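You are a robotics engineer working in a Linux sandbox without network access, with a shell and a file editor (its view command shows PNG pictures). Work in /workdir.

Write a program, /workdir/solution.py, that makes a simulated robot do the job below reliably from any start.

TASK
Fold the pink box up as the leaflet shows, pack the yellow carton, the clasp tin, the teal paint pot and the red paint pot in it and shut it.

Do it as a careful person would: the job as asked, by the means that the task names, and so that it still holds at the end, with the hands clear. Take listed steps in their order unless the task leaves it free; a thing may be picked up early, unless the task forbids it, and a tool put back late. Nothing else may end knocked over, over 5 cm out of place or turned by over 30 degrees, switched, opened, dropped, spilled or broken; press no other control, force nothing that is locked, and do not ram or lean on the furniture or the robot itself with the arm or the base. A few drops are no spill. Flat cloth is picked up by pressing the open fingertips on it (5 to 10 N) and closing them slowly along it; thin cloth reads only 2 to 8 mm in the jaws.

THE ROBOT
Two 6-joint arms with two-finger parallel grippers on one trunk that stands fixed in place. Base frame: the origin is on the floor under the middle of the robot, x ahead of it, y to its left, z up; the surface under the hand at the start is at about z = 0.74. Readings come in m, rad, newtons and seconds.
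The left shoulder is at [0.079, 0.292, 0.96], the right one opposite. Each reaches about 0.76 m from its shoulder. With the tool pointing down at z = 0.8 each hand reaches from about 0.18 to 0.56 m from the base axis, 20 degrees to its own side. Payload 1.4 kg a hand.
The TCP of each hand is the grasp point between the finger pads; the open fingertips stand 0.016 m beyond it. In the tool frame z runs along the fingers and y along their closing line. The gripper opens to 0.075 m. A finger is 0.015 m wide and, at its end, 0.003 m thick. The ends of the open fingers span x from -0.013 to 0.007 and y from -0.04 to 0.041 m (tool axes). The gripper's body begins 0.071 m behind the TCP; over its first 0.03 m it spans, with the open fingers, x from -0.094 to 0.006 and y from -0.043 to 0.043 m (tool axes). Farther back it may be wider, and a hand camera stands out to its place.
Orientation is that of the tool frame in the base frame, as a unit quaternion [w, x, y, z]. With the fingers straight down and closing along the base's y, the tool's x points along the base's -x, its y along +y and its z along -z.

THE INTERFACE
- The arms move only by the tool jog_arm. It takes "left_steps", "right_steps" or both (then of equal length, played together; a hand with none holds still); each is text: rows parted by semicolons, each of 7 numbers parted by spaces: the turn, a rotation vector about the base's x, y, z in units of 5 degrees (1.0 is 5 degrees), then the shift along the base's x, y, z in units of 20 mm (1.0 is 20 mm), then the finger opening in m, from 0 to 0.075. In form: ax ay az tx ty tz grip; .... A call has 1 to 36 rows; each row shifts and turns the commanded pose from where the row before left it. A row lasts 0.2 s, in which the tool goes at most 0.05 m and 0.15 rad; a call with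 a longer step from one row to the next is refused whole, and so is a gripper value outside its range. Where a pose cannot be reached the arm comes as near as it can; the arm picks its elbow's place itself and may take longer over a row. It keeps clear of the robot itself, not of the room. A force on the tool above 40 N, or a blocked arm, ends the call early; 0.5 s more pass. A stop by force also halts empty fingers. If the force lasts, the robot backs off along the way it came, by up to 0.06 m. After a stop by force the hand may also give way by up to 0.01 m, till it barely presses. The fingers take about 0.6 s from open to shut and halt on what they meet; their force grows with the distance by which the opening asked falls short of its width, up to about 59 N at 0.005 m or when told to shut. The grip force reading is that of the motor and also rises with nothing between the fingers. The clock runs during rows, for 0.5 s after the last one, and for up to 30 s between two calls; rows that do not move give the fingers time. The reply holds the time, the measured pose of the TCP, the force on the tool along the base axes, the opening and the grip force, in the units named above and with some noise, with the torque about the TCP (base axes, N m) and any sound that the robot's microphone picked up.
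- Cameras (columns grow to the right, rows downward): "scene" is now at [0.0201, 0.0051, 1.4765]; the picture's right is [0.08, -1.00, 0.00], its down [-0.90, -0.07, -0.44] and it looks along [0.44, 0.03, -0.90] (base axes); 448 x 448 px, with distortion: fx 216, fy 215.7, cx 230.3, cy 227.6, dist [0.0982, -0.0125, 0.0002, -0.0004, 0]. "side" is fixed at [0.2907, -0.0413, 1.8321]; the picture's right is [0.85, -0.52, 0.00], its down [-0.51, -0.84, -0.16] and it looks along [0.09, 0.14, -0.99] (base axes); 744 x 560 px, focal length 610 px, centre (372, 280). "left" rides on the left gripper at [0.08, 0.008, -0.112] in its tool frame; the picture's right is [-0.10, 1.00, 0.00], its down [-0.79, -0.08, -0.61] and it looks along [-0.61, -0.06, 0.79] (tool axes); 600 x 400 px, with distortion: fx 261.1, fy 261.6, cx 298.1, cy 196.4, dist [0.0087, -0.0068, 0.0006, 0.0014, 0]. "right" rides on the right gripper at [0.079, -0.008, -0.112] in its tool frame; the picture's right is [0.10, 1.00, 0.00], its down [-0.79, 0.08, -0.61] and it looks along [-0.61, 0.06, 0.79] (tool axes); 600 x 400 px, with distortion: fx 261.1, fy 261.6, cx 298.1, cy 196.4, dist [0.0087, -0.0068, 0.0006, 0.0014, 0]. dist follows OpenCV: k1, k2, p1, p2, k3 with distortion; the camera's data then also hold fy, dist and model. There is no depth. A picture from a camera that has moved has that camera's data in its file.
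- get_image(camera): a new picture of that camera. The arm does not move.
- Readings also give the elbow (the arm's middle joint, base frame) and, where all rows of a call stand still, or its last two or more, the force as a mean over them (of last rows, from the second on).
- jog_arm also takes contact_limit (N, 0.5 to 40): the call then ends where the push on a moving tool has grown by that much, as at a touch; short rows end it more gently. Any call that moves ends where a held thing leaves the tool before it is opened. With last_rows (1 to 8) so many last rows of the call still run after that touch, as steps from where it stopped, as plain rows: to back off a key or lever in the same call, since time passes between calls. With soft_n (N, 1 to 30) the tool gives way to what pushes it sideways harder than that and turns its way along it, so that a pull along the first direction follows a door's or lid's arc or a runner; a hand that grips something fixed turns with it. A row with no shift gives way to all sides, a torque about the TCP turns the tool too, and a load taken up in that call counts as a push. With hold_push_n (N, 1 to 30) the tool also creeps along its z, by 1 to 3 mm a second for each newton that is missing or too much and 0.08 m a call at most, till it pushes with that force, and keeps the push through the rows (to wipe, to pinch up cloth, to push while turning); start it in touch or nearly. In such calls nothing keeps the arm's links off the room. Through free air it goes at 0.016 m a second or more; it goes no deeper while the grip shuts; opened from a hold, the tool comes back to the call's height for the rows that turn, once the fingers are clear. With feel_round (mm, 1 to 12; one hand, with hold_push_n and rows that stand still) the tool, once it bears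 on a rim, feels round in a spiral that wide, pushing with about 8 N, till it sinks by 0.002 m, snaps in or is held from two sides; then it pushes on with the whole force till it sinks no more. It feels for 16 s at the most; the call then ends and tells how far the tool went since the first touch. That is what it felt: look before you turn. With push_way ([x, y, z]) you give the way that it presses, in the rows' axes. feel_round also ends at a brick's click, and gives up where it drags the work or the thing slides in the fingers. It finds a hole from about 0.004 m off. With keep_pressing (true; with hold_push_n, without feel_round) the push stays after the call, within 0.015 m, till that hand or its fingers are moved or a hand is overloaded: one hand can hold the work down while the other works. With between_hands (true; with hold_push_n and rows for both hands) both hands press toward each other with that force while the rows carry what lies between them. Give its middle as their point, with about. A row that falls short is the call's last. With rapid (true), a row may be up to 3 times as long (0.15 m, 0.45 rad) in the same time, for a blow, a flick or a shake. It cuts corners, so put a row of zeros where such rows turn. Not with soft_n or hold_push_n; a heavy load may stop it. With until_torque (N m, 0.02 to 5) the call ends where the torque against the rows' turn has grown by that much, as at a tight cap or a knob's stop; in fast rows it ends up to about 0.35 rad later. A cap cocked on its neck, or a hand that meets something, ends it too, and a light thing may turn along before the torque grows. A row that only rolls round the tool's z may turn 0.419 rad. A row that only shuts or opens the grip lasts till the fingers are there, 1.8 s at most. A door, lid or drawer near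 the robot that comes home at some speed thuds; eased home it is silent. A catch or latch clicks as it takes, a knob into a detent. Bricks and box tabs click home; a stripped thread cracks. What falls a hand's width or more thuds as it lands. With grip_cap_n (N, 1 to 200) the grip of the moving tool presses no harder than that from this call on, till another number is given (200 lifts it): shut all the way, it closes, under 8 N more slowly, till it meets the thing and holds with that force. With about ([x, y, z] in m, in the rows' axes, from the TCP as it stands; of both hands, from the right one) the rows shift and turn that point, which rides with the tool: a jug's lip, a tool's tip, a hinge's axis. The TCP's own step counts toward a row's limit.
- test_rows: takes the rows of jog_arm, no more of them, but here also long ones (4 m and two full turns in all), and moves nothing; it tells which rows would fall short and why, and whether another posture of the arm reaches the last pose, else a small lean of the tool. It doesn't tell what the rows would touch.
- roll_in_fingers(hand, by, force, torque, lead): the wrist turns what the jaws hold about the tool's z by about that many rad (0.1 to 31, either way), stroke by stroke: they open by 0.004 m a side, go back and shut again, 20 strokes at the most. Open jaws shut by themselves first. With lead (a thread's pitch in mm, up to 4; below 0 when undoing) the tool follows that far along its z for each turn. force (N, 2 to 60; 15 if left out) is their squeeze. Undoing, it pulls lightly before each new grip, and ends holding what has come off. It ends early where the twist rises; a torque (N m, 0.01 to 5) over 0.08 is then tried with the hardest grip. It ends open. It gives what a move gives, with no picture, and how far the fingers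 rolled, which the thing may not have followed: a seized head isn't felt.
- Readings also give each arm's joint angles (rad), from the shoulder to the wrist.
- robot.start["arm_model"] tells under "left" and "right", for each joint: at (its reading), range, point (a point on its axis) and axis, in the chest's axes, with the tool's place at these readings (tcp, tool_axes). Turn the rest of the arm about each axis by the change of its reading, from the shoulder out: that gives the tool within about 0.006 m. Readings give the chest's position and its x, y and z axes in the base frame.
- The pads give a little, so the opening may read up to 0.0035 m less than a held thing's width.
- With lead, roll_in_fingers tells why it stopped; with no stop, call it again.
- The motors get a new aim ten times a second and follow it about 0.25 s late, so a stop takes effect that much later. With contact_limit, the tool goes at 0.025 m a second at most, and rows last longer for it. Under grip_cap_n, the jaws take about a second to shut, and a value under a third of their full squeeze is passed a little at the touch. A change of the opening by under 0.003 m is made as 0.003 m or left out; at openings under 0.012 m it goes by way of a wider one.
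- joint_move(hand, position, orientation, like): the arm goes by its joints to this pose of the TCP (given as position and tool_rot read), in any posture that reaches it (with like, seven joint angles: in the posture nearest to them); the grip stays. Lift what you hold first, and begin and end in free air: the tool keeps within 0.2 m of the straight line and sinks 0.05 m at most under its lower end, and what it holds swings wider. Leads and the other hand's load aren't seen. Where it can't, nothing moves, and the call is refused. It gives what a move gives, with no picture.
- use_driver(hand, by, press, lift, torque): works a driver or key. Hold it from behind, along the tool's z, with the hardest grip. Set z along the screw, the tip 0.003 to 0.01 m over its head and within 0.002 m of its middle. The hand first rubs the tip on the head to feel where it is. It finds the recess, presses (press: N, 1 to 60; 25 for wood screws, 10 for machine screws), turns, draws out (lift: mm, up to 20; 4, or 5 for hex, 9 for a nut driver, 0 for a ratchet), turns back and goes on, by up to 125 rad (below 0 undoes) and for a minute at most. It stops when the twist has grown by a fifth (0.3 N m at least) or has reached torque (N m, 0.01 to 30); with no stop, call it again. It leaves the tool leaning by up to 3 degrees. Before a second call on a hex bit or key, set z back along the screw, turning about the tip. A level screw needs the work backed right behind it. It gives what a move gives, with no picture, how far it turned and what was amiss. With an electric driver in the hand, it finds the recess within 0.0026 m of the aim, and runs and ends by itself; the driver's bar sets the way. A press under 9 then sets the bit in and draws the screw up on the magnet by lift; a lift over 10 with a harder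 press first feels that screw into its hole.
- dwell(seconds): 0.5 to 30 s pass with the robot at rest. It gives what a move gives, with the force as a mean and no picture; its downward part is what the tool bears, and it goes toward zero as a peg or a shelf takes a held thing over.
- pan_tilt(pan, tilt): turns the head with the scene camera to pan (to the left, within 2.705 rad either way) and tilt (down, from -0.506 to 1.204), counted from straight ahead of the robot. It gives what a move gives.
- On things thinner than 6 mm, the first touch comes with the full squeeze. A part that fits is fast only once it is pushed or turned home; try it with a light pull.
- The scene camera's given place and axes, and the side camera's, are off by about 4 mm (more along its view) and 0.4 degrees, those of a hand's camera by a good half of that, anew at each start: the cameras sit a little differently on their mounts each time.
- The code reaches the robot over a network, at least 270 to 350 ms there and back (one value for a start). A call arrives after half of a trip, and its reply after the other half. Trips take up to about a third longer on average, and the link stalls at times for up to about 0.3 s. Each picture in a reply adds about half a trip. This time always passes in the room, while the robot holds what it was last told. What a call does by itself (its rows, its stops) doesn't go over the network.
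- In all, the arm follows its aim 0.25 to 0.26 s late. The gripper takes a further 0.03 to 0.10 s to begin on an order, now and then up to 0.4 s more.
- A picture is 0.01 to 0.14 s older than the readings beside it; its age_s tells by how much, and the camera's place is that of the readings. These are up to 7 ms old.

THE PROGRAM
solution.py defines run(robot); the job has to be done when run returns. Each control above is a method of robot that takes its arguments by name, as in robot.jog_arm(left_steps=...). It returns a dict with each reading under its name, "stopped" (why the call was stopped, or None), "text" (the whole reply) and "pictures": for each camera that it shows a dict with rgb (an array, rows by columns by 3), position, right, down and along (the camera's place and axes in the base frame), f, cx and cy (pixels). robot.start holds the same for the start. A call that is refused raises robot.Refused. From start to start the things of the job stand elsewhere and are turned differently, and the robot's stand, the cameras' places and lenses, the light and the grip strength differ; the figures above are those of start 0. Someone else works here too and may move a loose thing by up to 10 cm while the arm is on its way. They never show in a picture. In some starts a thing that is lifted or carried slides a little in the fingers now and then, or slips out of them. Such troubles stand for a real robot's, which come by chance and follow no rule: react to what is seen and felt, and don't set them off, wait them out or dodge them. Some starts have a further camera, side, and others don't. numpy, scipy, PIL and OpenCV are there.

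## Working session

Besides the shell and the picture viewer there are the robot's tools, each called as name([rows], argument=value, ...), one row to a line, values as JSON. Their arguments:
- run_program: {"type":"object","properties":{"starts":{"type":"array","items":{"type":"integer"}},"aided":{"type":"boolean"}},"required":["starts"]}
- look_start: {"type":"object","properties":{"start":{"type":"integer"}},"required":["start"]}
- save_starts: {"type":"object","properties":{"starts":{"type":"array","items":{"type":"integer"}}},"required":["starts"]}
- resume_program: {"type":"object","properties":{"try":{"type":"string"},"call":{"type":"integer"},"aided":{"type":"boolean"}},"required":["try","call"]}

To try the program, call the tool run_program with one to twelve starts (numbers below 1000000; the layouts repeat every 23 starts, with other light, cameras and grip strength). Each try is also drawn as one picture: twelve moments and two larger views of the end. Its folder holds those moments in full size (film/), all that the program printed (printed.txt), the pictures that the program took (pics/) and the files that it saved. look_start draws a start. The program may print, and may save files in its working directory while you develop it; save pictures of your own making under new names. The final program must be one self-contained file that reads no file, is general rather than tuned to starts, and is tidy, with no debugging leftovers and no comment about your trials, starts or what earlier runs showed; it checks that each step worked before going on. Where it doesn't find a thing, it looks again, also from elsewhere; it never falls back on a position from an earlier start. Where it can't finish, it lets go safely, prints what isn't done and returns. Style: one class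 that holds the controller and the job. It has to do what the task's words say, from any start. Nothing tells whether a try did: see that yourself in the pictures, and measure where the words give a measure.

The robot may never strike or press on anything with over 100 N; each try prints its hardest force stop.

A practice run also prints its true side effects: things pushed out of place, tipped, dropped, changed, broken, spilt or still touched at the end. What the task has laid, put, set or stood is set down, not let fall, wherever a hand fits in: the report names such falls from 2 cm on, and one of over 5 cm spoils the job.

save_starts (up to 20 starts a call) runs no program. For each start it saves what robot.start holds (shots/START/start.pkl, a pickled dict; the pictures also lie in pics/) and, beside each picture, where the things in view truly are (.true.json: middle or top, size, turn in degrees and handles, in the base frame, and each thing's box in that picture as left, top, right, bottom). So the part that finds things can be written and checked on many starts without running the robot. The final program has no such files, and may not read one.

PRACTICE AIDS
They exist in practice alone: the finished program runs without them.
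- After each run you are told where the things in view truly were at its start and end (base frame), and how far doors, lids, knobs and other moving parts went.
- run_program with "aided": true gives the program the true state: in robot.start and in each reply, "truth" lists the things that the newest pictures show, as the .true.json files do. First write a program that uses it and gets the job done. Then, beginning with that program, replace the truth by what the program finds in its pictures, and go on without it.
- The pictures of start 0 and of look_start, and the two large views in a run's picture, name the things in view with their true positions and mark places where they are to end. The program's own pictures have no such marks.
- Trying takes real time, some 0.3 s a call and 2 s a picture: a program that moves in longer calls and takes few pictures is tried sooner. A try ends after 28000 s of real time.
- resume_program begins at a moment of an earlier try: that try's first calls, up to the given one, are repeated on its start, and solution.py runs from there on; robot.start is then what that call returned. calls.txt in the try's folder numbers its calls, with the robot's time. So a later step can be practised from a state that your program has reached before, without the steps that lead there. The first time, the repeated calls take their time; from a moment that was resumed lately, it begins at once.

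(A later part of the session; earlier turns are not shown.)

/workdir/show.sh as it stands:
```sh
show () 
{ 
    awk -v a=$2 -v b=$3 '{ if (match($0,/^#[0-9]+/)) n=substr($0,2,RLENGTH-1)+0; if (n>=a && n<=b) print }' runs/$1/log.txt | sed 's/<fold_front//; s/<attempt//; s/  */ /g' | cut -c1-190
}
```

```bash
cd /workdir; . ./show.sh; show 093_start92 428 452 | cut -c1-200; echo; show 093_start92 659 682 | cut -c1-200; echo; show 093_start138 270 290; ls runs/093_start92 runs/093_start92/film
```

```text
#429 t728 release<withdraw l tip [-268.9 -129.5 266.9] err [0. 0. 0.] F [0 1 1] w26 | 337 -9 1 y-99 t0
#430 t729 release<withdraw l tip [-268.6 -129.7 267.2] err [ 0.2 -0.2 0.3] F [-1 2 1] w46 | 337 -9 1 y-99 t0
#431 t730 release<withdraw l tip [-270.1 -115.4 338.5] err [-1.2 13.3 1.2] F [ 1 -2 -3] w46 | 337 -9 1 y-99 t0
#432 t731 release<withdraw r tip [ -6.5 77.6 150.6] err [0. 0. 0.] F [ 2 -2 -1] w0 | 337 -9 1 y-99 t0
#433 t732 release<withdraw r tip [ -6.6 77.7 150.3] err [-0. 0.2 -0.3] F [ 5 -5 -2] w20 | 337 -9 1 y-99 t0
#434 t734 release<withdraw r tip [-43.2 112.4 216.9] err [-34.2 32.5 -4.2] F [ 4 -3 -2] w20 | 337 -9 1 y-99 t0
#435 t736 travel<park<withdraw l tip [-266.3 -130.1 262.7] err [ 1. -0.8 -2.3] F [0 2 2] w46 | 337 -9 1 y-99 t0
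#436 t739 travel<park<withdraw r tip [286.1 -43. 263.8] err [ 0.1 -0.9 -1.1] F [-2 1 1] w20 | 337 -9 1 y-99 t0
#437 t742 travel<grasp_side<fold_wings l tip [-86.7 21.2 12.8] err [-0.2 1.2 -1.2] F [-2 -4 2] w43 | 337 -9 1 y-99 t0
#438 t743 settle<grasp_side<fold_wings l tip [-87. 19.9 12.1] err [-0.5 -0. -1.9] F [ 1 3 -1] w43 | 337 -9 1 y-99 t0
#439 t744 settle<grasp_side<fold_wings l tip [-86.9 19.5 12.5] err [-0.4 -0.5 -1.5] F [ 0 -1 -2] w43 | 337 -9 1 y-99 t0
#440 t745 settle<grasp_side<fold_wings l tip [-85.8 20.8 15.2] err [0.7 0.8 1.2] F [-1 -1 -1] w43 | 337 -9 1 y-99 t0
#441 t748 grasp_side<fold_wings l tip [-86.2 20.8 15.1] err [0.4 0.7 1.1] F [0 0 0] w2 | 337 -7 2 y-99 t0
#442 t750 tip_tray<fold_wings l tip [-85.8 20.3 15.1] err [0.7 0.3 1.1] F [1 5 0] w2 | 337 -7 1 y-99 t0
#443 t754 tip_tray<fold_wings l tip [-83.2 46.4 -35. ] err [ 1. -8.1 -78.2] F [0 3 6] w2 BW=7 | 417 -41 24 y-104 t13
#444 t756 tip_tray<fold_wings l tip [-83. 23.7 20.8] err [3.4 3.5 6.8] F [-3 1 9] w2 | 307 11 10 y-99 t5
 >> #445 stopped in row 7 (left hand): the force on the tool passed its limit at 47 N (the readings are from after the stop); the commanded pose is now the measured one
#445 t758 carry<fold_wings STOP l tip [-80.6 32. 40.1] err [0. 0. 0.] F [-2 -6 3] w2 | 308 9 4 y-98 t1
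#446 t759 release<fold_wings l tip [-66.9 35.8 37.6] err [-2.1 0.1 -2.4] F [-2 -6 0] w2 | 338 -6 19 y-98 t4
#447 t761 release<fold_wings l tip [-65.5 37.9 38.9] err [-0.7 2.1 -1.2] F [-2 -3 2] w44 BW=4 | 353 -15 1 y-98 t0
#448 t762 release<fold_wings l tip [-66.1 36.6 106.8] err [-1.3 0.9 -3.3] F [-2 -2 -2] w44 | 353 -15 1 y-98 t0
#449 t765 travel<park<look l tip [-277. -93. 262.4] err [-2.7 1.6 -2.5] F [0 2 0] w44 | 353 -15 1 y-98 t0
#450 t769 travel<glance<look r tip [ -6.8 26.4 143. ] err [0.3 0.5 0.8] F [ 2 -1 0] w0 | 353 -15 1 y-98 t0
 LOOK #451 share 0.89 [355.2 -11.4 -97.5] err [2.2 3.6 0.5] BW 2/4
#452 t774 travel<park<fold_lid_part r tip [280.9 -63.5 265.6] err [1.6 0.5 0.6] F [-1 1 2] w0 | 353 -15 1 y-98 t0

#659 t1114 release<withdraw l tip [-272. -134.4 262.1] err [ 0.1 0. -0.1] F [1 1 2] w0 | 351 -7 1 y-97 t0
#660 t1116 release<withdraw l tip [-272.2 -135.3 261.6] err [-0.1 -0.8 -0.6] F [ 0 0 -1] w20 | 351 -7 1 y-97 t0
#661 t1117 release<withdraw l tip [-272.7 -126.7 332.7] err [-0.6 7.4 0.3] F [ 0 -1 -3] w20 | 351 -7 1 y-97 t0
#662 t1118 release<withdraw r tip [ 3.2 78.6 147.7] err [ 0.1 0. -0. ] F [-2 1 0] w0 | 351 -7 1 y-97 t0
#663 t1119 release<withdraw r tip [ 4.4 77.9 146.6] err [ 1.2 -0.6 -1.2] F [-5 5 1] w20 | 351 -7 1 y-97 t0
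#664 t1120 release<withdraw r tip [-22.7 109.5 212.5] err [-23.8 28.7 -5.7] F [ 4 -4 -3] w20 | 351 -7 1 y-97 t0
#665 t1122 travel<park<withdraw l tip [-269.2 -135.9 265.9] err [ 0.2 -1.4 1. ] F [0 1 3] w20 | 351 -7 1 y-97 t0
#666 t1125 travel<park<withdraw r tip [286.5 -65.6 267.3] err [0.1 0.5 2.3] F [-1 2 2] w20 | 351 -7 1 y-97 t0
#667 t1128 travel<grasp_side<fold_wings l tip [-85.6 18.7 16.8] err [ 0.8 -1.3 2.8] F [0 0 2] w44 | 351 -7 1 y-97 t0
#668 t1129 settle<grasp_side<fold_wings l tip [-87.7 18.5 13.7] err [-1.1 -1.3 -0.3] F [-1 -4 0] w44 | 351 -7 1 y-97 t0
#669 t1130 settle<grasp_side<fold_wings l tip [-87. 19.7 13.3] err [-0.5 -0.3 -0.7] F [1 4 0] w44 | 351 -7 1 y-97 t0
#670 t1133 grasp_side<fold_wings l tip [-86.5 20.6 13.3] err [ 0.1 0.6 -0.7] F [0 0 0] w2 | 351 -8 2 y-97 t0
#671 t1135 tip_tray<fold_wings l tip [-86.5 20.6 13.3] err [ 0.1 0.6 -0.7] F [0 0 0] w2 | 351 -8 2 y-97 t0
#672 t1138 tip_tray<fold_wings l tip [-86.7 38. -26.6] err [ -2.8 -16.4 -70. ] F [-2 3 16] w2 BW=6 | 414 -29 26 y-101 t14
#673 t1141 tip_tray<fold_wings l tip [-82.5 20.5 19.1] err [3.5 0.6 5.1] F [-2 -1 10] w2 | 307 16 5 y-96 t2
 >> #674 stopped in row 4 (left hand): the force on the tool passed its limit at 46 N (the readings are from after the stop); the commanded pose is now the measured one
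#674 t1142 carry<fold_wings STOP l tip [-79.7 28.3 45.2] err [0. 0. 0.] F [-2 -4 16] w2 | 307 16 3 y-97 t1
#675 t1143 release<fold_wings l tip [-69.7 38.9 36.6] err [-3.6 -4.6 -8.6] F [-4 -5 0] w2 LS=91 | 324 7 10 y-97 t1
#676 t1145 release<fold_wings l tip [-69.4 39.6 37.3] err [-3.3 -3.9 -7.9] F [-3 -4 0] w44 BW=4 | 356 -12 1 y-97 t0
#677 t1147 release<fold_wings l tip [-70.2 42. 107. ] err [-4.1 -1.6 -8.3] F [-3 -4 -1] w44 | 356 -12 1 y-97 t0
#678 t1150 travel<park<look l tip [-275.6 -94.7 255.6] err [-1.3 0. -9.3] F [1 1 2] w44 | 356 -12 1 y-97 t0
#679 t1151 travel<park<look l tip [-275.2 -96.2 264.8] err [-1.2 -1.6 -0.1] F [ 2 -1 -2] w44 | 356 -12 1 y-97 t0
#680 t1155 travel<glance<look r tip [ -6.9 25. 142.1] err [ 0.2 -0.8 -0. ] F [0 0 0] w0 | 356 -12 1 y-97 t0
 LOOK #681 share 0.85 [358.9 -8. -96.4] err [2.9 4. 0.6] BW 3/4
#682 t1159 travel<park<fold_lid_part r tip [281.8 -71.7 266.7] err [-0.1 0.6 1.7] F [-1 -2 -2] w0 | 356 -12 1 y-97 t0

#271 t492 travel<park<grasp_side r tip [ 81.8 -312.1 264.9] err [-0.4 1.9 -0.1] F [1 2 2] w74 | 420 2 1 y-44 t0
#272 t494 travel<grasp_side<fold_wings l tip [-85.3 20.5 14.5] err [1.2 0.5 0.5] F [2 0 1] w44 | 420 2 1 y-44 t0
#273 t498 grasp_side<fold_wings l tip [-85.5 20. 12.8] err [ 0.9 0.1 -1.2] F [ 1 -1 0] w2 | 419 3 2 y-44 t0
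#274 t499 tip_tray<fold_wings l tip [-85.5 20.1 12.8] err [ 1. 0.1 -1.2] F [0 0 1] w2 | 419 3 2 y-44 t0
#275 t502 tip_tray<fold_wings l tip [-73.4 54.3 47.2] err [12.2 6.7 -0.3] F [ 4 8 11] w2 BW=47 | 449 17 58 y-43 t47
#276 t504 tip_tray<fold_wings l tip [-72.2 13.3 21.5] err [13.3 -6. 7.4] F [-2 -1 6] w2 BW=16 | 407 -3 2 y-44 t0
#277 t507 carry<fold_wings l tip [-92.8 26.3 16.4] err [ 0.1 -3.2 2.4] F [-5 -2 1] w2 | 354 -4 4 y-89 t2
#278 t508 settle<carry<fold_wings l tip [-92.6 25.8 16.2] err [ 0.3 -3.7 2.2] F [4 2 4] w2 | 354 -4 4 y-89 t2
#279 t509 settle<carry<fold_wings l tip [-92.9 26.4 16. ] err [-0. -3.2 2. ] F [ 3 -1 6] w2 | 353 -4 4 y-89 t2
#280 t510 settle<carry<fold_wings l tip [-93. 26.5 14.7] err [-0.3 -3.1 0.7] F [6 1 7] w2 | 353 -4 4 y-89 t2
#281 t512 release<fold_wings l tip [-84.4 17.4 14.6] err [ 1.9 -2.5 0.6] F [3 4 8] w2 | 353 -4 4 y-89 t2
#282 t513 release<fold_wings l tip [-90.7 26.6 10.3] err [-3.8 6. -3.7] F [-2 -4 2] w44 BW=15 | 353 -3 1 y-89 t0
#283 t514 release<fold_wings l tip [-91.8 27.5 78.9] err [-5. 6.9 -5.1] F [ 2 3 -3] w44 | 353 -3 1 y-89 t0
#284 t518 travel<park<look l tip [-277.7 -92.3 265.2] err [0.3 2.3 0.3] F [0 1 2] w44 | 353 -3 1 y-89 t0
#285 t521 travel<glance<look r tip [-10.5 25.5 142.8] err [-1.6 -0.4 0.6] F [ 6 -7 -1] w0 | 353 -3 1 y-89 t0
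 LOOK #286 share 0.93 [355.5 -0.6 -89. ] err [2.5 2.4 0. ] BW 14/15
#287 t526 travel<park<fold_lid_part r tip [ 276.6 -105.6 265.1] err [-1.1 -0.7 0.1] F [-2 2 4] w0 | 353 -3 1 y-89 t0
#288 t530 travel<fold_lid_part<repeat l tip [-120.1 184.7 30.5] err [1.9 1.7 0.1] F [ 0 -1 1] w70 r tip [-13.1 174. 50. ] err [-1.2 -0.5 0.9] F [ 3 -4 1] w0 | 353 -3 1 y-89 t0
#289 t531 settle<fold_lid_part<repeat l tip [-121.5 181.9 28.3] err [ 0.4 -1.1 -2.1] F [ 2 5 -2] w70 r tip [-13.3 174.5 48.5] err [-1.4 0. -0.5] F [ 3 -5 1] w0 | 353 -3 1 y-89 t0
#290 t532 settle<fold_lid_part<repeat l tip [-122.7 183.9 30.4] err [-0.7 0.9 -0. ] F [ 0 -1 -3] w70 | 353 -3 1 y-89 t0
runs/093_start92:
calls.txt
film
film.png
log.txt
pics
printed.txt
shot_004.pkl
shot_010.pkl
shot_015.pkl
shot_017.pkl
shot_022.pkl
shot_027.pkl
shot_032.pkl
shot_037.pkl
shot_040.pkl
shot_043.pkl
shot_045.pkl
shot_047.pkl
shot_049.pkl
shot_051.pkl
shot_053.pkl
shot_055.pkl
shot_057.pkl
shot_061.pkl
shot_069.pkl
shot_073.pkl
shot_086.pkl
shot_089.pkl
shot_101.pkl
shot_103.pkl
shot_121.pkl
shot_130.pkl
shot_153.pkl
shot_189.pkl
shot_241.pkl
shot_257.pkl
shot_306.pkl
shot_337.pkl
shot_368.pkl
shot_398.pkl
shot_428.pkl
shot_451.pkl
shot_481.pkl
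shot_511.pkl
shot_538.pkl
shot_569.pkl
shot_598.pkl
shot_629.pkl
shot_658.pkl
shot_681.pkl
shot_709.pkl
shot_738.pkl
shot_767.pkl
shot_796.pkl
solution.py

runs/093_start92/film:
00_0s.png
01_43s.png
02_85s.png
03_143s.png
04_229s.png
05_318s.png
06_487s.png
07_635s.png
08_783s.png
09_973s.png
10_1138s.png
11_1363s.png
```

```bash
cd /workdir; cat src/10_arm.py
```

```text
class BoxPacker:
    """Drives both arms, reads the cameras and does the job."""

    def __init__(self, robot):
        self.robot = robot
        self.reading = robot.start
        self.skew = {hand: np.zeros(15) for hand in SIDE}
        self.mount, self.sent, self.aim, self.lead, self.heading = {}, {}, {}, {}, {}
        for hand in SIDE:
            self.sync(hand)
            tcp, axes = self.sent[hand]
            eye, view = self.read_place(robot.start["pictures"][hand])
            self.mount[hand] = axes.T @ (eye - tcp), axes.T @ view
        self.place = np.zeros(3)
        self.folds = dict.fromkeys(PANELS, 0.0)
        self.rims = self.borders()
        self.things, self.packed, self.last = {}, {}, {}
        self.misses, self.hindered = {name: [] for name in THINGS}, []
        self.table, self.lane, self.clicks = None, 0.0, 0
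        self.glare = dict.fromkeys(SIDE, 0.0)

    # ------------------------------------------------------------------ kinematics

    @staticmethod
    def forward(hand, q):
        """TCP, tool axes and Jacobian of an ideal arm at these joint angles."""
        side = SIDE[hand]
        radial = flat(polar(np.degrees(-side * q[0])))
        level = np.array([-radial[1], radial[0], 0])
        base = np.array([60.0, 300 * side, 220])
        shoulder = base + 20 * radial
        slopes = q[1], q[1] + q[2] - ELBOW_KINK, q[1] + q[2] + q[3]
        upper, lower, last = (radial * np.sin(a) + EZ * np.cos(a) for a in slopes)
        elbow = shoulder + UPPER_ARM * upper
        cuff = elbow + FOREARM * lower
        wrist = cuff + WRIST * last
        pivot = np.cross(last, level)
        z = last * np.sin(q[4]) - side * level * np.cos(q[4])
        x = -turn(-side * z * q[5]) @ pivot
        axes = np.column_stack([x, np.cross(z, x), z])
        tcp = wrist + axes @ WRIST_TO_TCP
        joints = np.array([-side * EZ, level, level, level, side * pivot, -side * z])
        arms = tcp - np.array([base, shoulder, elbow, cuff, wrist, wrist])
        return tcp, axes, np.hstack([np.cross(joints, arms), joints]).T

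    @staticmethod
    def inverse(hand, tcp, axes):
        """Joint angles of an ideal arm for this pose; the elbow is nearly straight where it is too far."""
        side = SIDE[hand]
        wrist = tcp - axes @ WRIST_TO_TCP - (60, 300 * side, 220)
        radial = unit(flat(wrist))
        level = np.array([-radial[1], radial[0], 0])
        z = axes[:, 2]
        pitch = np.arctan2(z @ radial, -z[2])
        out, up = wrist @ radial - 20 - WRIST * np.sin(pitch), wrist[2] + WRIST * np.cos(pitch)
        bend = np.arccos(np.clip((out ** 2 + up ** 2 - UPPER_ARM ** 2 - FOREARM ** 2)
                                 / (2 * UPPER_ARM * FOREARM), -1, 0.985))
        lift = np.arctan2(out, up) - np.arctan2(FOREARM * np.sin(bend), UPPER_ARM + FOREARM * np.cos(bend))
        pivot = radial * np.cos(pitch) + EZ * np.sin(pitch)
        roll = np.arctan2(np.cross(pivot, axes[:, 0]) @ z, -pivot @ axes[:, 0])
        return np.array([-side * np.arctan2(radial[1], radial[0]), lift, bend + ELBOW_KINK,
                         np.pi - pitch - lift - bend - ELBOW_KINK,
                         np.pi / 2 + side * np.arcsin(z @ level), side * roll])

    def angles(self, hand):
        """The joint angles as they are read."""
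        tcp = 1e3 * np.array(self.reading[hand + "_position"]) - ORIGIN
        axes = Rotation.from_quat(np.roll(self.reading[hand + "_tool_rot"], -1)).as_matrix()
        return self.inverse(hand, tcp, axes)

    def true_pose(self, hand, q=None, skew=None):
        """Where the tool truly is at these readings (the present ones by default)."""
        skew = self.skew[hand] if skew is None else skew
        tcp, axes, _ = self.forward(hand, (self.angles(hand) if q is None else q) + skew[:6])
        return tcp + skew[6:9], axes

    def joints(self, hand, aim):
        """The readings at which the tool truly is at its aim."""
        return self.inverse(hand, aim.tcp - self.skew[hand][6:9], aim.axes) - self.skew[hand][:6]

    def slack(self, hand, aim):
        """How far the arm is from its joint limits and from full stretch at this aim (rad)."""
        q = self.joints(hand, aim)
        return min(*(q - JOINT_RANGE[:, 0]), *(JOINT_RANGE[:, 1] - q), (q[2] - ELBOW_KINK - 0.25) / 2)

    # ------------------------------------------------------------------ moving

    @staticmethod
    def stance(hand, out, tilt=0.0, pitch=0.0):
        """Tool axes with the jaws closing along `out`.

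        The hand leans towards `out` by `tilt` and towards its camera by `pitch`. The camera is on
        the robot's side or on the hand's own.
        """
        camera = np.cross(EZ, out)
        camera = camera * np.sign(camera @ (-1, 0.7 * SIDE[hand], 0))
        upright = np.column_stack([camera, np.cross(camera, EZ), -EZ])
        return about(np.cross(EZ, out), tilt) @ about(np.cross(EZ, camera), pitch) @ upright

    @staticmethod
    def tip_at(point, axes, grip=0.0, finger=None, force=(0, 0, 0)):
        """The aim that puts a fingertip at a point: the one on the side `finger`, else their middle."""
        shift = 0 if finger is None else np.sign(axes[:, 1] @ finger) * grip / 2
        return Aim(point - axes @ (0, shift, FINGER_END), axes, grip, np.array(force, float))

    def tip(self, hand, finger=None):
        """Where that fingertip is now."""
        tcp, axes = self.true_pose(hand)
        return tcp - self.tip_at(np.zeros(3), axes, self.opening(hand), finger).tcp

    def opening(self, hand):
        return 1e3 * self.reading[hand + "_gripper_width"]

    def sync(self, hand):
        """Takes the measured pose for the commanded one."""
        self.sent[hand] = self.forward(hand, self.angles(hand))[:2]
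        grip = self.aim[hand].grip if hand in self.aim else min(75.0, self.opening(hand))
        self.aim[hand] = Aim(*self.true_pose(hand), grip, np.zeros(3))
        self.lead[hand], self.heading[hand] = np.zeros(6), np.zeros(6)

    def rows(self, hand, aims, speed):
        """The jog rows along straight lines through the aims, made up for the give and friction of the joints."""
        rows, start, (tcp, axes), heading = [], self.aim[hand], self.sent[hand], self.heading[hand]
        before = self.joints(hand, start)
        for index, end in enumerate(aims):
            swing = turn_of(end.axes @ start.axes.T)
            count = max(1, int(np.ceil(max(np.linalg.norm(end.tcp - start.tcp) / (0.2 * speed),
                                           np.linalg.norm(swing) / 0.14))))
            for part in np.arange(1, count + 1) / count:
                aim = Aim(start.tcp + part * (end.tcp - start.tcp), turn(part * swing) @ start.axes,
                          start.grip + part * (end.grip - start.grip), start.force + part * (end.force - start.force))
                q = self.joints(hand, aim)
                heading, before = np.clip(heading + (q - before) / 0.002, -1, 1), q
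                load = np.r_[aim.force, np.cross(FINGER_END * aim.axes[:, 2], aim.force)] @ self.forward(hand, q)[2]
                q = q + self.lead[hand] + JOINT_FRICTION * heading + load / JOINT_STIFFNESS
                next_tcp, next_axes, _ = self.forward(hand, np.clip(q, *(JOINT_RANGE + (0.02, -0.02)).T))
                step = np.r_[np.degrees(turn_of(next_axes @ axes.T)) / 5, (next_tcp - tcp) / 20]
                split = int(max(np.linalg.norm(step[:3]) / 1.7, np.linalg.norm(step[3:]) / 2.45)) + 1
                text = " ".join(f"{x:.4f}" for x in (*step / split, aim.grip / 1e3))
                tcp, axes = next_tcp, next_axes
                rows += [Row(text, aim, (tcp, axes), heading, aims[index:])] * split
            start = end
        return rows

    def move(self, paths, speed=200.0, laden=False, **options):
        """Takes each hand in `paths` through its aims; tells whether they got there unhindered.

        Card that springs out of the fingers ends a call, too. Unless the hand is `laden`, it goes on then.
        """
        rows = {hand: self.rows(hand, aims, speed) for hand, aims in paths.items()}
        length = max(map(len, rows.values()))
        for own in rows.values():
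            own += [own[-1]._replace(text=f"0 0 0 0 0 0 {own[-1].aim.grip / 1e3:.4f}")] * (length - len(own))
        for first in range(0, length, 36):
            steps = {hand + "_steps": ";".join(row.text for row in own[first:first + 36]) for hand, own in rows.items()}
            self.reading = self.robot.jog_arm(**steps, **options)
            self.clicks += self.reading["text"].count("click")
            ended = re.search(r"(?:stopped in|out of reach.*?) row (\d+)", self.reading["text"])
            last = {hand: own[:first + (int(ended[1]) if ended else 36)][-1] for hand, own in rows.items()}
            for hand, row in last.items():
                _, self.aim[hand], self.sent[hand], self.heading[hand], _ = row
            if self.reading["stopped"]:
                onward = "left the tool" in self.reading["text"] and not laden
                rest = {hand: [aim] for hand, aim in self.aim.items() if hand not in paths and aim.force.any()}
                rest.update({hand: row.rest for hand, row in last.items() if onward})
                for hand in SIDE:
                    self.sync(hand)
                return bool(rest) and self.move(rest, speed, **options) and onward
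            if ended:
                return False
        return True

    def go(self, hand, *aims, **options):
        return self.move({hand: aims}, **options)

    def shifted(self, hand, shift, **changes):
        """The hand's present aim, shifted and without force."""
        aim = self.aim[hand]
        return aim._replace(**{"tcp": aim.tcp + shift, "force": np.zeros(3), **changes})

    def route(self, hand, goal, over):
        """Aims that lead to the goal by the joints, with the TCP at least `over` high on the way."""
        ends = [aim._replace(tcp=flat(aim.tcp, max(over, aim.tcp[2])), force=np.zeros(3))
                for aim in (self.aim[hand], goal)]
        first, last = (self.joints(hand, aim) for aim in ends)
        count = 1 + int(max(np.linalg.norm(ends[1].tcp - ends[0].tcp) / 35,
                            np.linalg.norm(turn_of(ends[1].axes @ ends[0].axes.T)) / 0.13))
        aims = ends[:1] if ends[0].tcp[2] > self.aim[hand].tcp[2] + 1 else []
        for part in np.arange(1, count + 1) / count:
            tcp, axes = self.true_pose(hand, first + part * (last - first))
            aims.append(goal._replace(tcp=flat(tcp, max(tcp[2], over)), axes=axes, force=np.zeros(3)))
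        return aims + [goal]

    def travel(self, goals, over=110.0):
        """Brings each hand in `goals` to its aim through free air."""
        for _ in range(2):
            for hand in goals:
                self.lead[hand] = np.zeros(6)
            arrived = self.move({hand: self.route(hand, goal, over) for hand, goal in goals.items()})
            astray = [hand for hand, goal in goals.items() if not arrived or self.error(hand) > 6.5
                      or np.abs(self.joints(hand, goal) - self.angles(hand)).max() > 0.025]
            for hand in astray:
                self.sync(hand)
            if not arrived:
                raise Stuck("an arm was stopped on its way")
            if not astray:
                return

    def error(self, hand):
        return np.linalg.norm(self.true_pose(hand)[0] - self.aim[hand].tcp)

    def settle(self, *hands, within=0.8):
        """Makes up for what the soft joints fall short of the aim."""
        for _ in range(3):
            off = [hand for hand in hands if self.error(hand) > within]
            if not off:
                return
            for hand in off:
                short = np.clip(self.joints(hand, self.aim[hand]) - self.angles(hand), -0.03, 0.03)
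                self.lead[hand] += 0.75 * short
                self.heading[hand] = np.clip(self.heading[hand] + np.clip(short / 0.002, -1.2, 1.2), -1, 1)
            self.move({hand: [self.aim[hand]] for hand in off})

    def parked(self, hand):
        return Aim(np.array([250.0, 280 * SIDE[hand], 280]), self.stance(hand, EY, pitch=20),
                   self.aim[hand].grip, np.zeros(3))

    def park(self, *hands):
        goals = {hand: self.parked(hand) for hand in hands
                 if np.linalg.norm(self.aim[hand].tcp - self.parked(hand).tcp) > 20}
        if goals:
            self.travel(goals, over=130)

    def swing_aside(self):
        """Both hands from their parking places to where they hide nothing from the head camera."""
        aims = {}
        for hand, side in SIDE.items():
            swing, base = about(EZ, 45 * side), np.array([60.0, 300 * side, 0])
            aim = self.parked(hand)
            aims[hand] = aim._replace(tcp=base + swing @ (aim.tcp - base), axes=swing @ aim.axes)
        self.travel(aims)
```

```bash
cd /workdir; . ./show.sh; grep -n "MARK\|TROUBLE\|>>" runs/093_start142/log.txt | cut -c1-220; show 093_start142 86 170 | grep -v "settle\|park" | cut -c1-200
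```

```text
24:== MARK survey call 44 t88  | 548 127 1 y77 t0
69:== MARK clear_the_way call 89 t164  | 548 127 1 y77 t0
89:   >> #109 stopped in row 10 (left hand): the force on the tool passed its limit at 40 N (the readings are from after the stop); the commanded pose is now the measured one
108:   >> #129 stopped in row 10 (left hand): the force on the tool passed its limit at 40 N (the readings are from after the stop); the commanded pose is now the measured one
133:   >> #155 right hand out of reach, approached as far as the arm can: row 21 (row 21: the arm would meet the robot's body; short by 0.003 m and 0.0 rad)
148:== MARK lay_blank call 169 t331  | 370 -12 2 y-86 t0
209:== MARK fold_sides call 229 t452 LS=84 RS=82 LFE=-19 RFE=-10 LBE=-19 RBE=-10 | 370 -12 2 y-86 t0
267:== MARK fold_ears call 286 t553 LS=79 RS=78 LFE=78 RFE=79 LBE=87 RBE=89 | 369 -11 2 y-86 t0
301:   >> #320 stopped in row 3 (right hand): the held thing left the tool; the commanded pose is now the measured one
311:   >> #329 heard: click, click
318:== MARK fold_front call 335 t637 LS=89 RS=89 LFE=90 RFE=90 LBE=87 RBE=89 FW=89 WT=81 IW=98 | 415 4 2 y-46 t0
394:== MARK fold_wings call 409 t776 LS=90 RS=89 LBE=86 RBE=88 FW=89 WT=81 IW=98 BW=14 LW=100 | 356 0 1 y-90 t0
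424:== MARK fold_flap call 438 t842 LS=90 RS=89 LBE=86 RBE=88 WT=81 BW=14 LW=100 RW=100 FL=52 | 395 55 1 y180 t0
507:== MARK pack_all call 522 t998 LS=90 RS=89 LFE=90 RFE=90 LBE=86 RBE=88 FW=89 WT=81 IW=98 BW=14 | 395 55 1 y180 t0
536:== MARK close call 549 t1054 RS=90 RFE=90 RBE=90 FW=89 WT=82 IW=98 BW=87 LID=95 RW=99 FL=84 | 394 60 1 y180 t0
#86 t160 release<put<put_aside r tip [-452.4 127.3 6.9] err [0.1 0.6 0.8] F [1 3 7] w49 | 548 127 1 y77 t0
#87 t161 release<put<put_aside r tip [-451.9 127.4 6.1] err [ 0.5 0.8 -0. ] F [-1 -2 1] w59 | 548 127 1 y77 t0
#88 t163 release<put<put_aside r tip [-452. 129.2 76.5] err [0.4 2.6 0.4] F [ 0 0 -3] w59 | 548 127 1 y77 t0
== MARK clear_the_way call 89 t164 | 548 127 1 y77 t0
#90 t168 travel<press<slide l tip [ 99. 195.1 12.9] err [1. 0.2 0.4] F [-1 0 2] w0 r tip [-107. 1.2 13.5] err [1. 1.2 0.9] F [0 0 2] w0 | 548 127 1 y77 t0
#92 t171 press<slide<lay_blank l tip [ 99.5 196.1 1.4] err [ 1.5 1.1 -1.1] F [ 1 -2 11] w0 r tip [-109. 0.9 1.5] err [-1. 0.8 -0.9] F [-1 1 17] w0 | 549 128 1 y77 t0
#93 t176 slide<lay_blank l tip [-30. 201.4 2.3] err [-5.6 6. -0.1] F [1 1 7] w0 r tip [-272.7 58.7 0.9] err [ 0.8 -1.2 -1.6] F [ 5 -2 8] w0 | 490 -13 2 y68 t0
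#94 t178 let_go<slide<lay_blank l tip [-24.3 197.6 62. ] err [-0.3 2.6 -0.5] F [ 0 1 -2] w0 r tip [-273.4 59.9 61. ] err [ 0.1 -0.1 -1.4] F [ 0 0 -3] w0 | 489 -14 2 y67 t0
#96 t183 travel<glance<look r tip [ -5.9 52.4 151.7] err [-0.1 2.6 2.3] F [-10 6 -2] w0 | 489 -14 2 y67 t0
 LOOK #97 share 0.99 [494.3 -10.9 67.7] err [5.3 3.1 0.7] 
#98 t186 travel<press<slide l tip [100.5 196.5 11.7] err [ 2.5 1.6 -0.8] F [-1 -1 3] w0 r tip [-106.6 -95.7 12.7] err [ 1.4 -0.7 0.2] F [ 0 -1 3] w0 | 489 -14 2 y67 t0
#100 t189 press<slide<lay_blank l tip [ 98.4 196.5 2.3] err [ 0.4 1.4 -0.1] F [ 2 3 19] w0 r tip [-108.5 -92.2 0.8] err [-0.5 2.7 -1.6] F [-4 3 18] w0 | 490 -14 2 y67 t0
#101 t194 slide<lay_blank l tip [151.7 72.9 3. ] err [-0.7 -6. 0.4] F [-1 7 7] w0 r tip [-201.8 40.8 1.5] err [-0.8 2.5 -1. ] F [ 1 -7 8] w0 | 458 -66 2 y23 t0
#102 t196 let_go<slide<lay_blank l tip [149.6 79.6 61.6] err [-2.7 0.4 -0.9] F [ 0 0 -1] w0 r tip [-202.5 38.9 61.5] err [-1.4 0.6 -0.9] F [ 1 1 -4] w0 | 456 -66 2 y23 t0
#104 t202 travel<glance<look r tip [ -8.8 35.3 142.4] err [0.3 2.8 0.5] F [-10 -2 -1] w0 | 456 -66 2 y23 t0
 LOOK #105 share 0.99 [460.2 -63.7 23.6] err [4.2 2.3 0.6] 
#106 t206 travel<press<slide l tip [ -0.6 266.1 14.1] err [-0.6 0.1 1.6] F [ 0 -1 2] w0 r tip [ 0.7 -139.5 13.3] err [0.6 0.5 0.8] F [0 0 2] w0 | 456 -66 2 y23 t0
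#108 t208 press<slide<lay_blank l tip [ -2.1 267.6 2.1] err [-2. 1.7 -0.4] F [-5 5 26] w0 r tip [ -1.2 -139.2 1.2] err [-1.1 0.8 -1.3] F [-2 0 15] w0 | 457 -66 2 y23 t0
 >> #109 stopped in row 10 (left hand): the force on the tool passed its limit at 40 N (the readings are from after the stop); the commanded pose is now the measured one
#109 t211 slide<lay_blank STOP l tip [ 33.5 251.1 5.1] err [0. 0. 0.] F [0 0 3] w0 r tip [ -49.3 -137.1 4.7] err [0. 0. 0.] F [-2 0 3] w0 | 444 -83 2 y12 t0
#110 t213 let_go<slide<lay_blank l tip [ 35.9 254.9 62. ] err [ 2.2 3.5 -3. ] F [-2 1 -1] w0 r tip [ -57.2 -134.9 60.2] err [-7.4 2.1 -4.2] F [ 0 0 -3] w0 | 443 -83 2 y11 t0
#113 t220 travel<glance<look r tip [-23.2 16.7 140.2] err [-7.5 -5.6 -1.8] F [-3 -6 -1] w0 | 443 -83 2 y11 t0
#114 t221 travel<glance<look r tip [-14.5 24.3 141. ] err [ 0.8 1.7 -0.9] F [2 4 1] w0 | 443 -83 2 y11 t0
 LOOK #115 share 0.17 [408. -53.1 -25.5] err [-35. 29.9 -36.5] 
#118 t229 travel<swing_aside<overview l tip [-375.8 353.8 266.4] err [-0.5 -1.6 1.4] F [-1 0 -1] w0 r tip [ -23.2 -420. 265.3] err [ 1.6 -3. 0.3] F [-2 1 -4] w0 | 443 -83 2 y11 t0
#122 t237 travel<glance<look r tip [-13.7 27.5 143.6] err [-3. -3.4 1.7] F [-6 -3 -2] w0 | 443 -83 2 y11 t0
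#123 t238 travel<glance<look r tip [-11.2 32.4 142. ] err [-0.2 1.3 0.1] F [-7 -3 -2] w0 | 443 -83 2 y11 t0
 LOOK #124 share 0.98 [445.4 -80.9 11.9] err [2.4 2.1 0.9] 
#125 t241 travel<press<slide l tip [-46.2 265.9 15.3] err [-1.2 -0.1 2.8] F [-1 -1 4] w0 r tip [ 56.7 -138.1 9.4] err [ 1.9 1.8 -3. ] F [-4 1 2] w0 | 443 -83 2 y11 t0
#128 t245 press<slide<lay_blank l tip [-50.1 268.8 0.3] err [-4.9 2.8 -2. ] F [-7 5 30] w0 r tip [ 53.1 -139.6 1.6] err [-1.8 0.4 -0.8] F [ 2 -1 13] w0 | 443 -83 2 y11 t0
 >> #129 stopped in row 10 (left hand): the force on the tool passed its limit at 40 N (the readings are from after the stop); the commanded pose is now the measured one
#129 t248 slide<lay_blank STOP l tip [ 1.6 265.7 5.3] err [0. 0. 0.] F [ 2 -1 2] w0 r tip [ 5.1 -147.8 4.9] err [0. 0. 0.] F [ 1 -1 1] w0 | 430 -94 2 y-2 t0
#130 t250 let_go<slide<lay_blank l tip [ 0.6 268.4 62.5] err [-1. 2.5 -2.7] F [-2 1 -3] w0 r tip [ -4.3 -145.7 60.6] err [-8.9 2. -3.9] F [ 0 -1 -3] w0 | 429 -94 2 y-2 t0
#132 t255 travel<glance<look r tip [-22.2 15.2 139.2] err [-6.3 -3.9 -2.7] F [-3 -8 -1] w0 | 429 -94 2 y-2 t0
#133 t257 travel<glance<look r tip [-15.1 19.5 140.4] err [ 0.2 0.1 -1.6] F [2 9 1] w0 | 429 -94 2 y-2 t0
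 LOOK #134 share 0.17 [401.8 -53.6 -36.9] err [-27.2 40.4 -34.9] 
#136 t263 travel<swing_aside<overview l tip [-430.5 275.1 262.1] err [-2.9 2. -2.8] F [0 0 1] w0 r tip [ 73. -412. 264.] err [ 0.6 0.2 -1. ] F [-1 1 -1] w0 | 429 -94 2 y-2 t0
#140 t271 travel<glance<look r tip [-14.6 28.4 141.4] err [-1.5 0.3 -0.5] F [-6 -4 -2] w0 | 429 -94 2 y-2 t0
 LOOK #141 share 0.99 [432. -91.8 -1.5] err [3. 2.2 0.5] 
#142 t275 travel<press<slide l tip [ -0.5 267.5 11.6] err [-0.4 1.3 -0.8] F [0 1 2] w0 r tip [ 0.2 -141.2 12.5] err [ 0.2 -1.1 -0. ] F [-3 -1 1] w0 | 429 -94 2 y-2 t0
#145 t278 press<slide<lay_blank l tip [ -1. 267.1 1.9] err [-0.9 1.2 -0.6] F [-3 2 17] w0 r tip [ -0.4 -141.6 0.6] err [-0.3 -1.5 -1.8] F [-3 -1 12] w0 | 429 -94 2 y-2 t0
#146 t282 slide<lay_blank l tip [ 47. 291.4 1.9] err [-3.8 0.7 -0.6] F [-10 -1 16] w0 r tip [ -50.3 -104.1 1.1] err [ 3.7 -2.5 -1.4] F [ 6 -5 10] w0 | 420 -70 2 y-13 t0
#147 t283 let_go<slide<lay_blank l tip [ 49.5 289.8 60.2] err [-1.5 -0.9 -2.3] F [ 0 0 -2] w0 r tip [ -55.4 -104.3 60. ] err [-1.3 -2.6 -2.5] F [ 0 -1 -3] w0 | 420 -70 2 y-13 t0
#149 t289 travel<glance<look r tip [-15. 23.1 141.6] err [-0.3 -1.5 -0.4] F [-1 -3 0] w0 | 420 -70 2 y-13 t0
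 LOOK #150 share 0.99 [423.4 -68.9 -13.1] err [ 3.4 1.1 -0.1] 
#151 t293 travel<press<slide l tip [-99.5 198.1 10.9] err [-1.4 2.8 -1.5] F [-1 0 3] w0 r tip [108. -98.4 11.3] err [-0. -3.2 -1.1] F [-1 0 2] w0 | 420 -70 2 y-13 t0
#154 t296 press<slide<lay_blank l tip [-98.3 195.8 2.2] err [-0.3 0.7 -0.3] F [-4 2 25] w0 r tip [106.4 -95.8 1.1] err [-1.4 -0.8 -1.3] F [ 1 -1 15] w0 | 420 -70 1 y-13 t0
 >> #155 right hand out of reach, approached as far as the arm can: row 21 (row 21: the arm would meet the robot's body; short by 0.003 m and 0.0 rad)
#155 t302 slide<lay_blank STOP l tip [ 34.1 232.7 3.8] err [6.2 0.3 1.1] F [-6 0 7] w0 r tip [ -45.2 -114.6 1.9] err [ 4.7 0.2 -0.7] F [ 6 -1 10] w0 | 389 -44 2 y-57 t0
#156 t304 let_go<slide<lay_blank l tip [ 26.9 232.6 62. ] err [-0.6 0.2 -0.5] F [ 0 0 -2] w0 r tip [ -46.5 -115.8 62.9] err [ 3.7 -0.9 0.4] F [ 0 -1 -2] w0 | 388 -44 2 y-57 t0
#158 t310 travel<glance<look r tip [-11.9 13.5 142.2] err [1.8 0.6 0.3] F [ 0 -6 -1] w0 | 388 -44 2 y-57 t0
 LOOK #159 share 0.99 [391.7 -42.5 -56.7] err [3.7 1.5 0.3] 
#160 t314 travel<press<slide l tip [-101.6 197. 11. ] err [-3.4 2. -1.4] F [-2 -1 2] w0 r tip [113.6 2.1 12. ] err [ 5.6 2. -0.5] F [0 0 1] w0 | 388 -44 2 y-57 t0
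#163 t318 press<slide<lay_blank l tip [-98.8 193.3 2.7] err [-0.8 -1.7 0.2] F [-1 0 14] w0 r tip [108.2 -2.8 1.2] err [ 0.1 -2.6 -1.2] F [1 3 8] w0 | 388 -44 1 y-57 t0
#164 t321 slide<lay_blank l tip [-17.9 221.2 3.2] err [ 2.9 -2.5 0.6] F [-8 -2 11] w0 r tip [ 41.6 -58.6 1.9] err [-2.1 -5.9 -0.5] F [5 4 8] w0 | 370 -12 1 y-86 t0
#165 t323 let_go<slide<lay_blank l tip [-19. 221.7 62.9] err [ 2. -2. 0.4] F [ 0 1 -3] w0 r tip [ 44.2 -55.4 63.5] err [ 0.3 -2.9 1. ] F [ 1 -1 -3] w0 | 370 -12 2 y-86 t0
#167 t329 travel<glance<look r tip [ -6.7 8.9 141. ] err [ 1.9 1.7 -1. ] F [ 5 -5 -1] w0 | 370 -12 2 y-86 t0
 LOOK #168 share 0.99 [374.5 -10.2 -86.2] err [ 4.5 1.8 -0.2] 
== MARK lay_blank call 169 t331 | 370 -12 2 y-86 t0
#170 t334 travel<press<start_side l tip [-102.8 -0.5 11.4] err [-3. -0.4 -1. ] F [0 0 2] w0 r tip [104.7 0.9 12.4] err [4. 0.9 1.1] F [-1 0 2] w74 | 370 -12 2 y-86 t0
```

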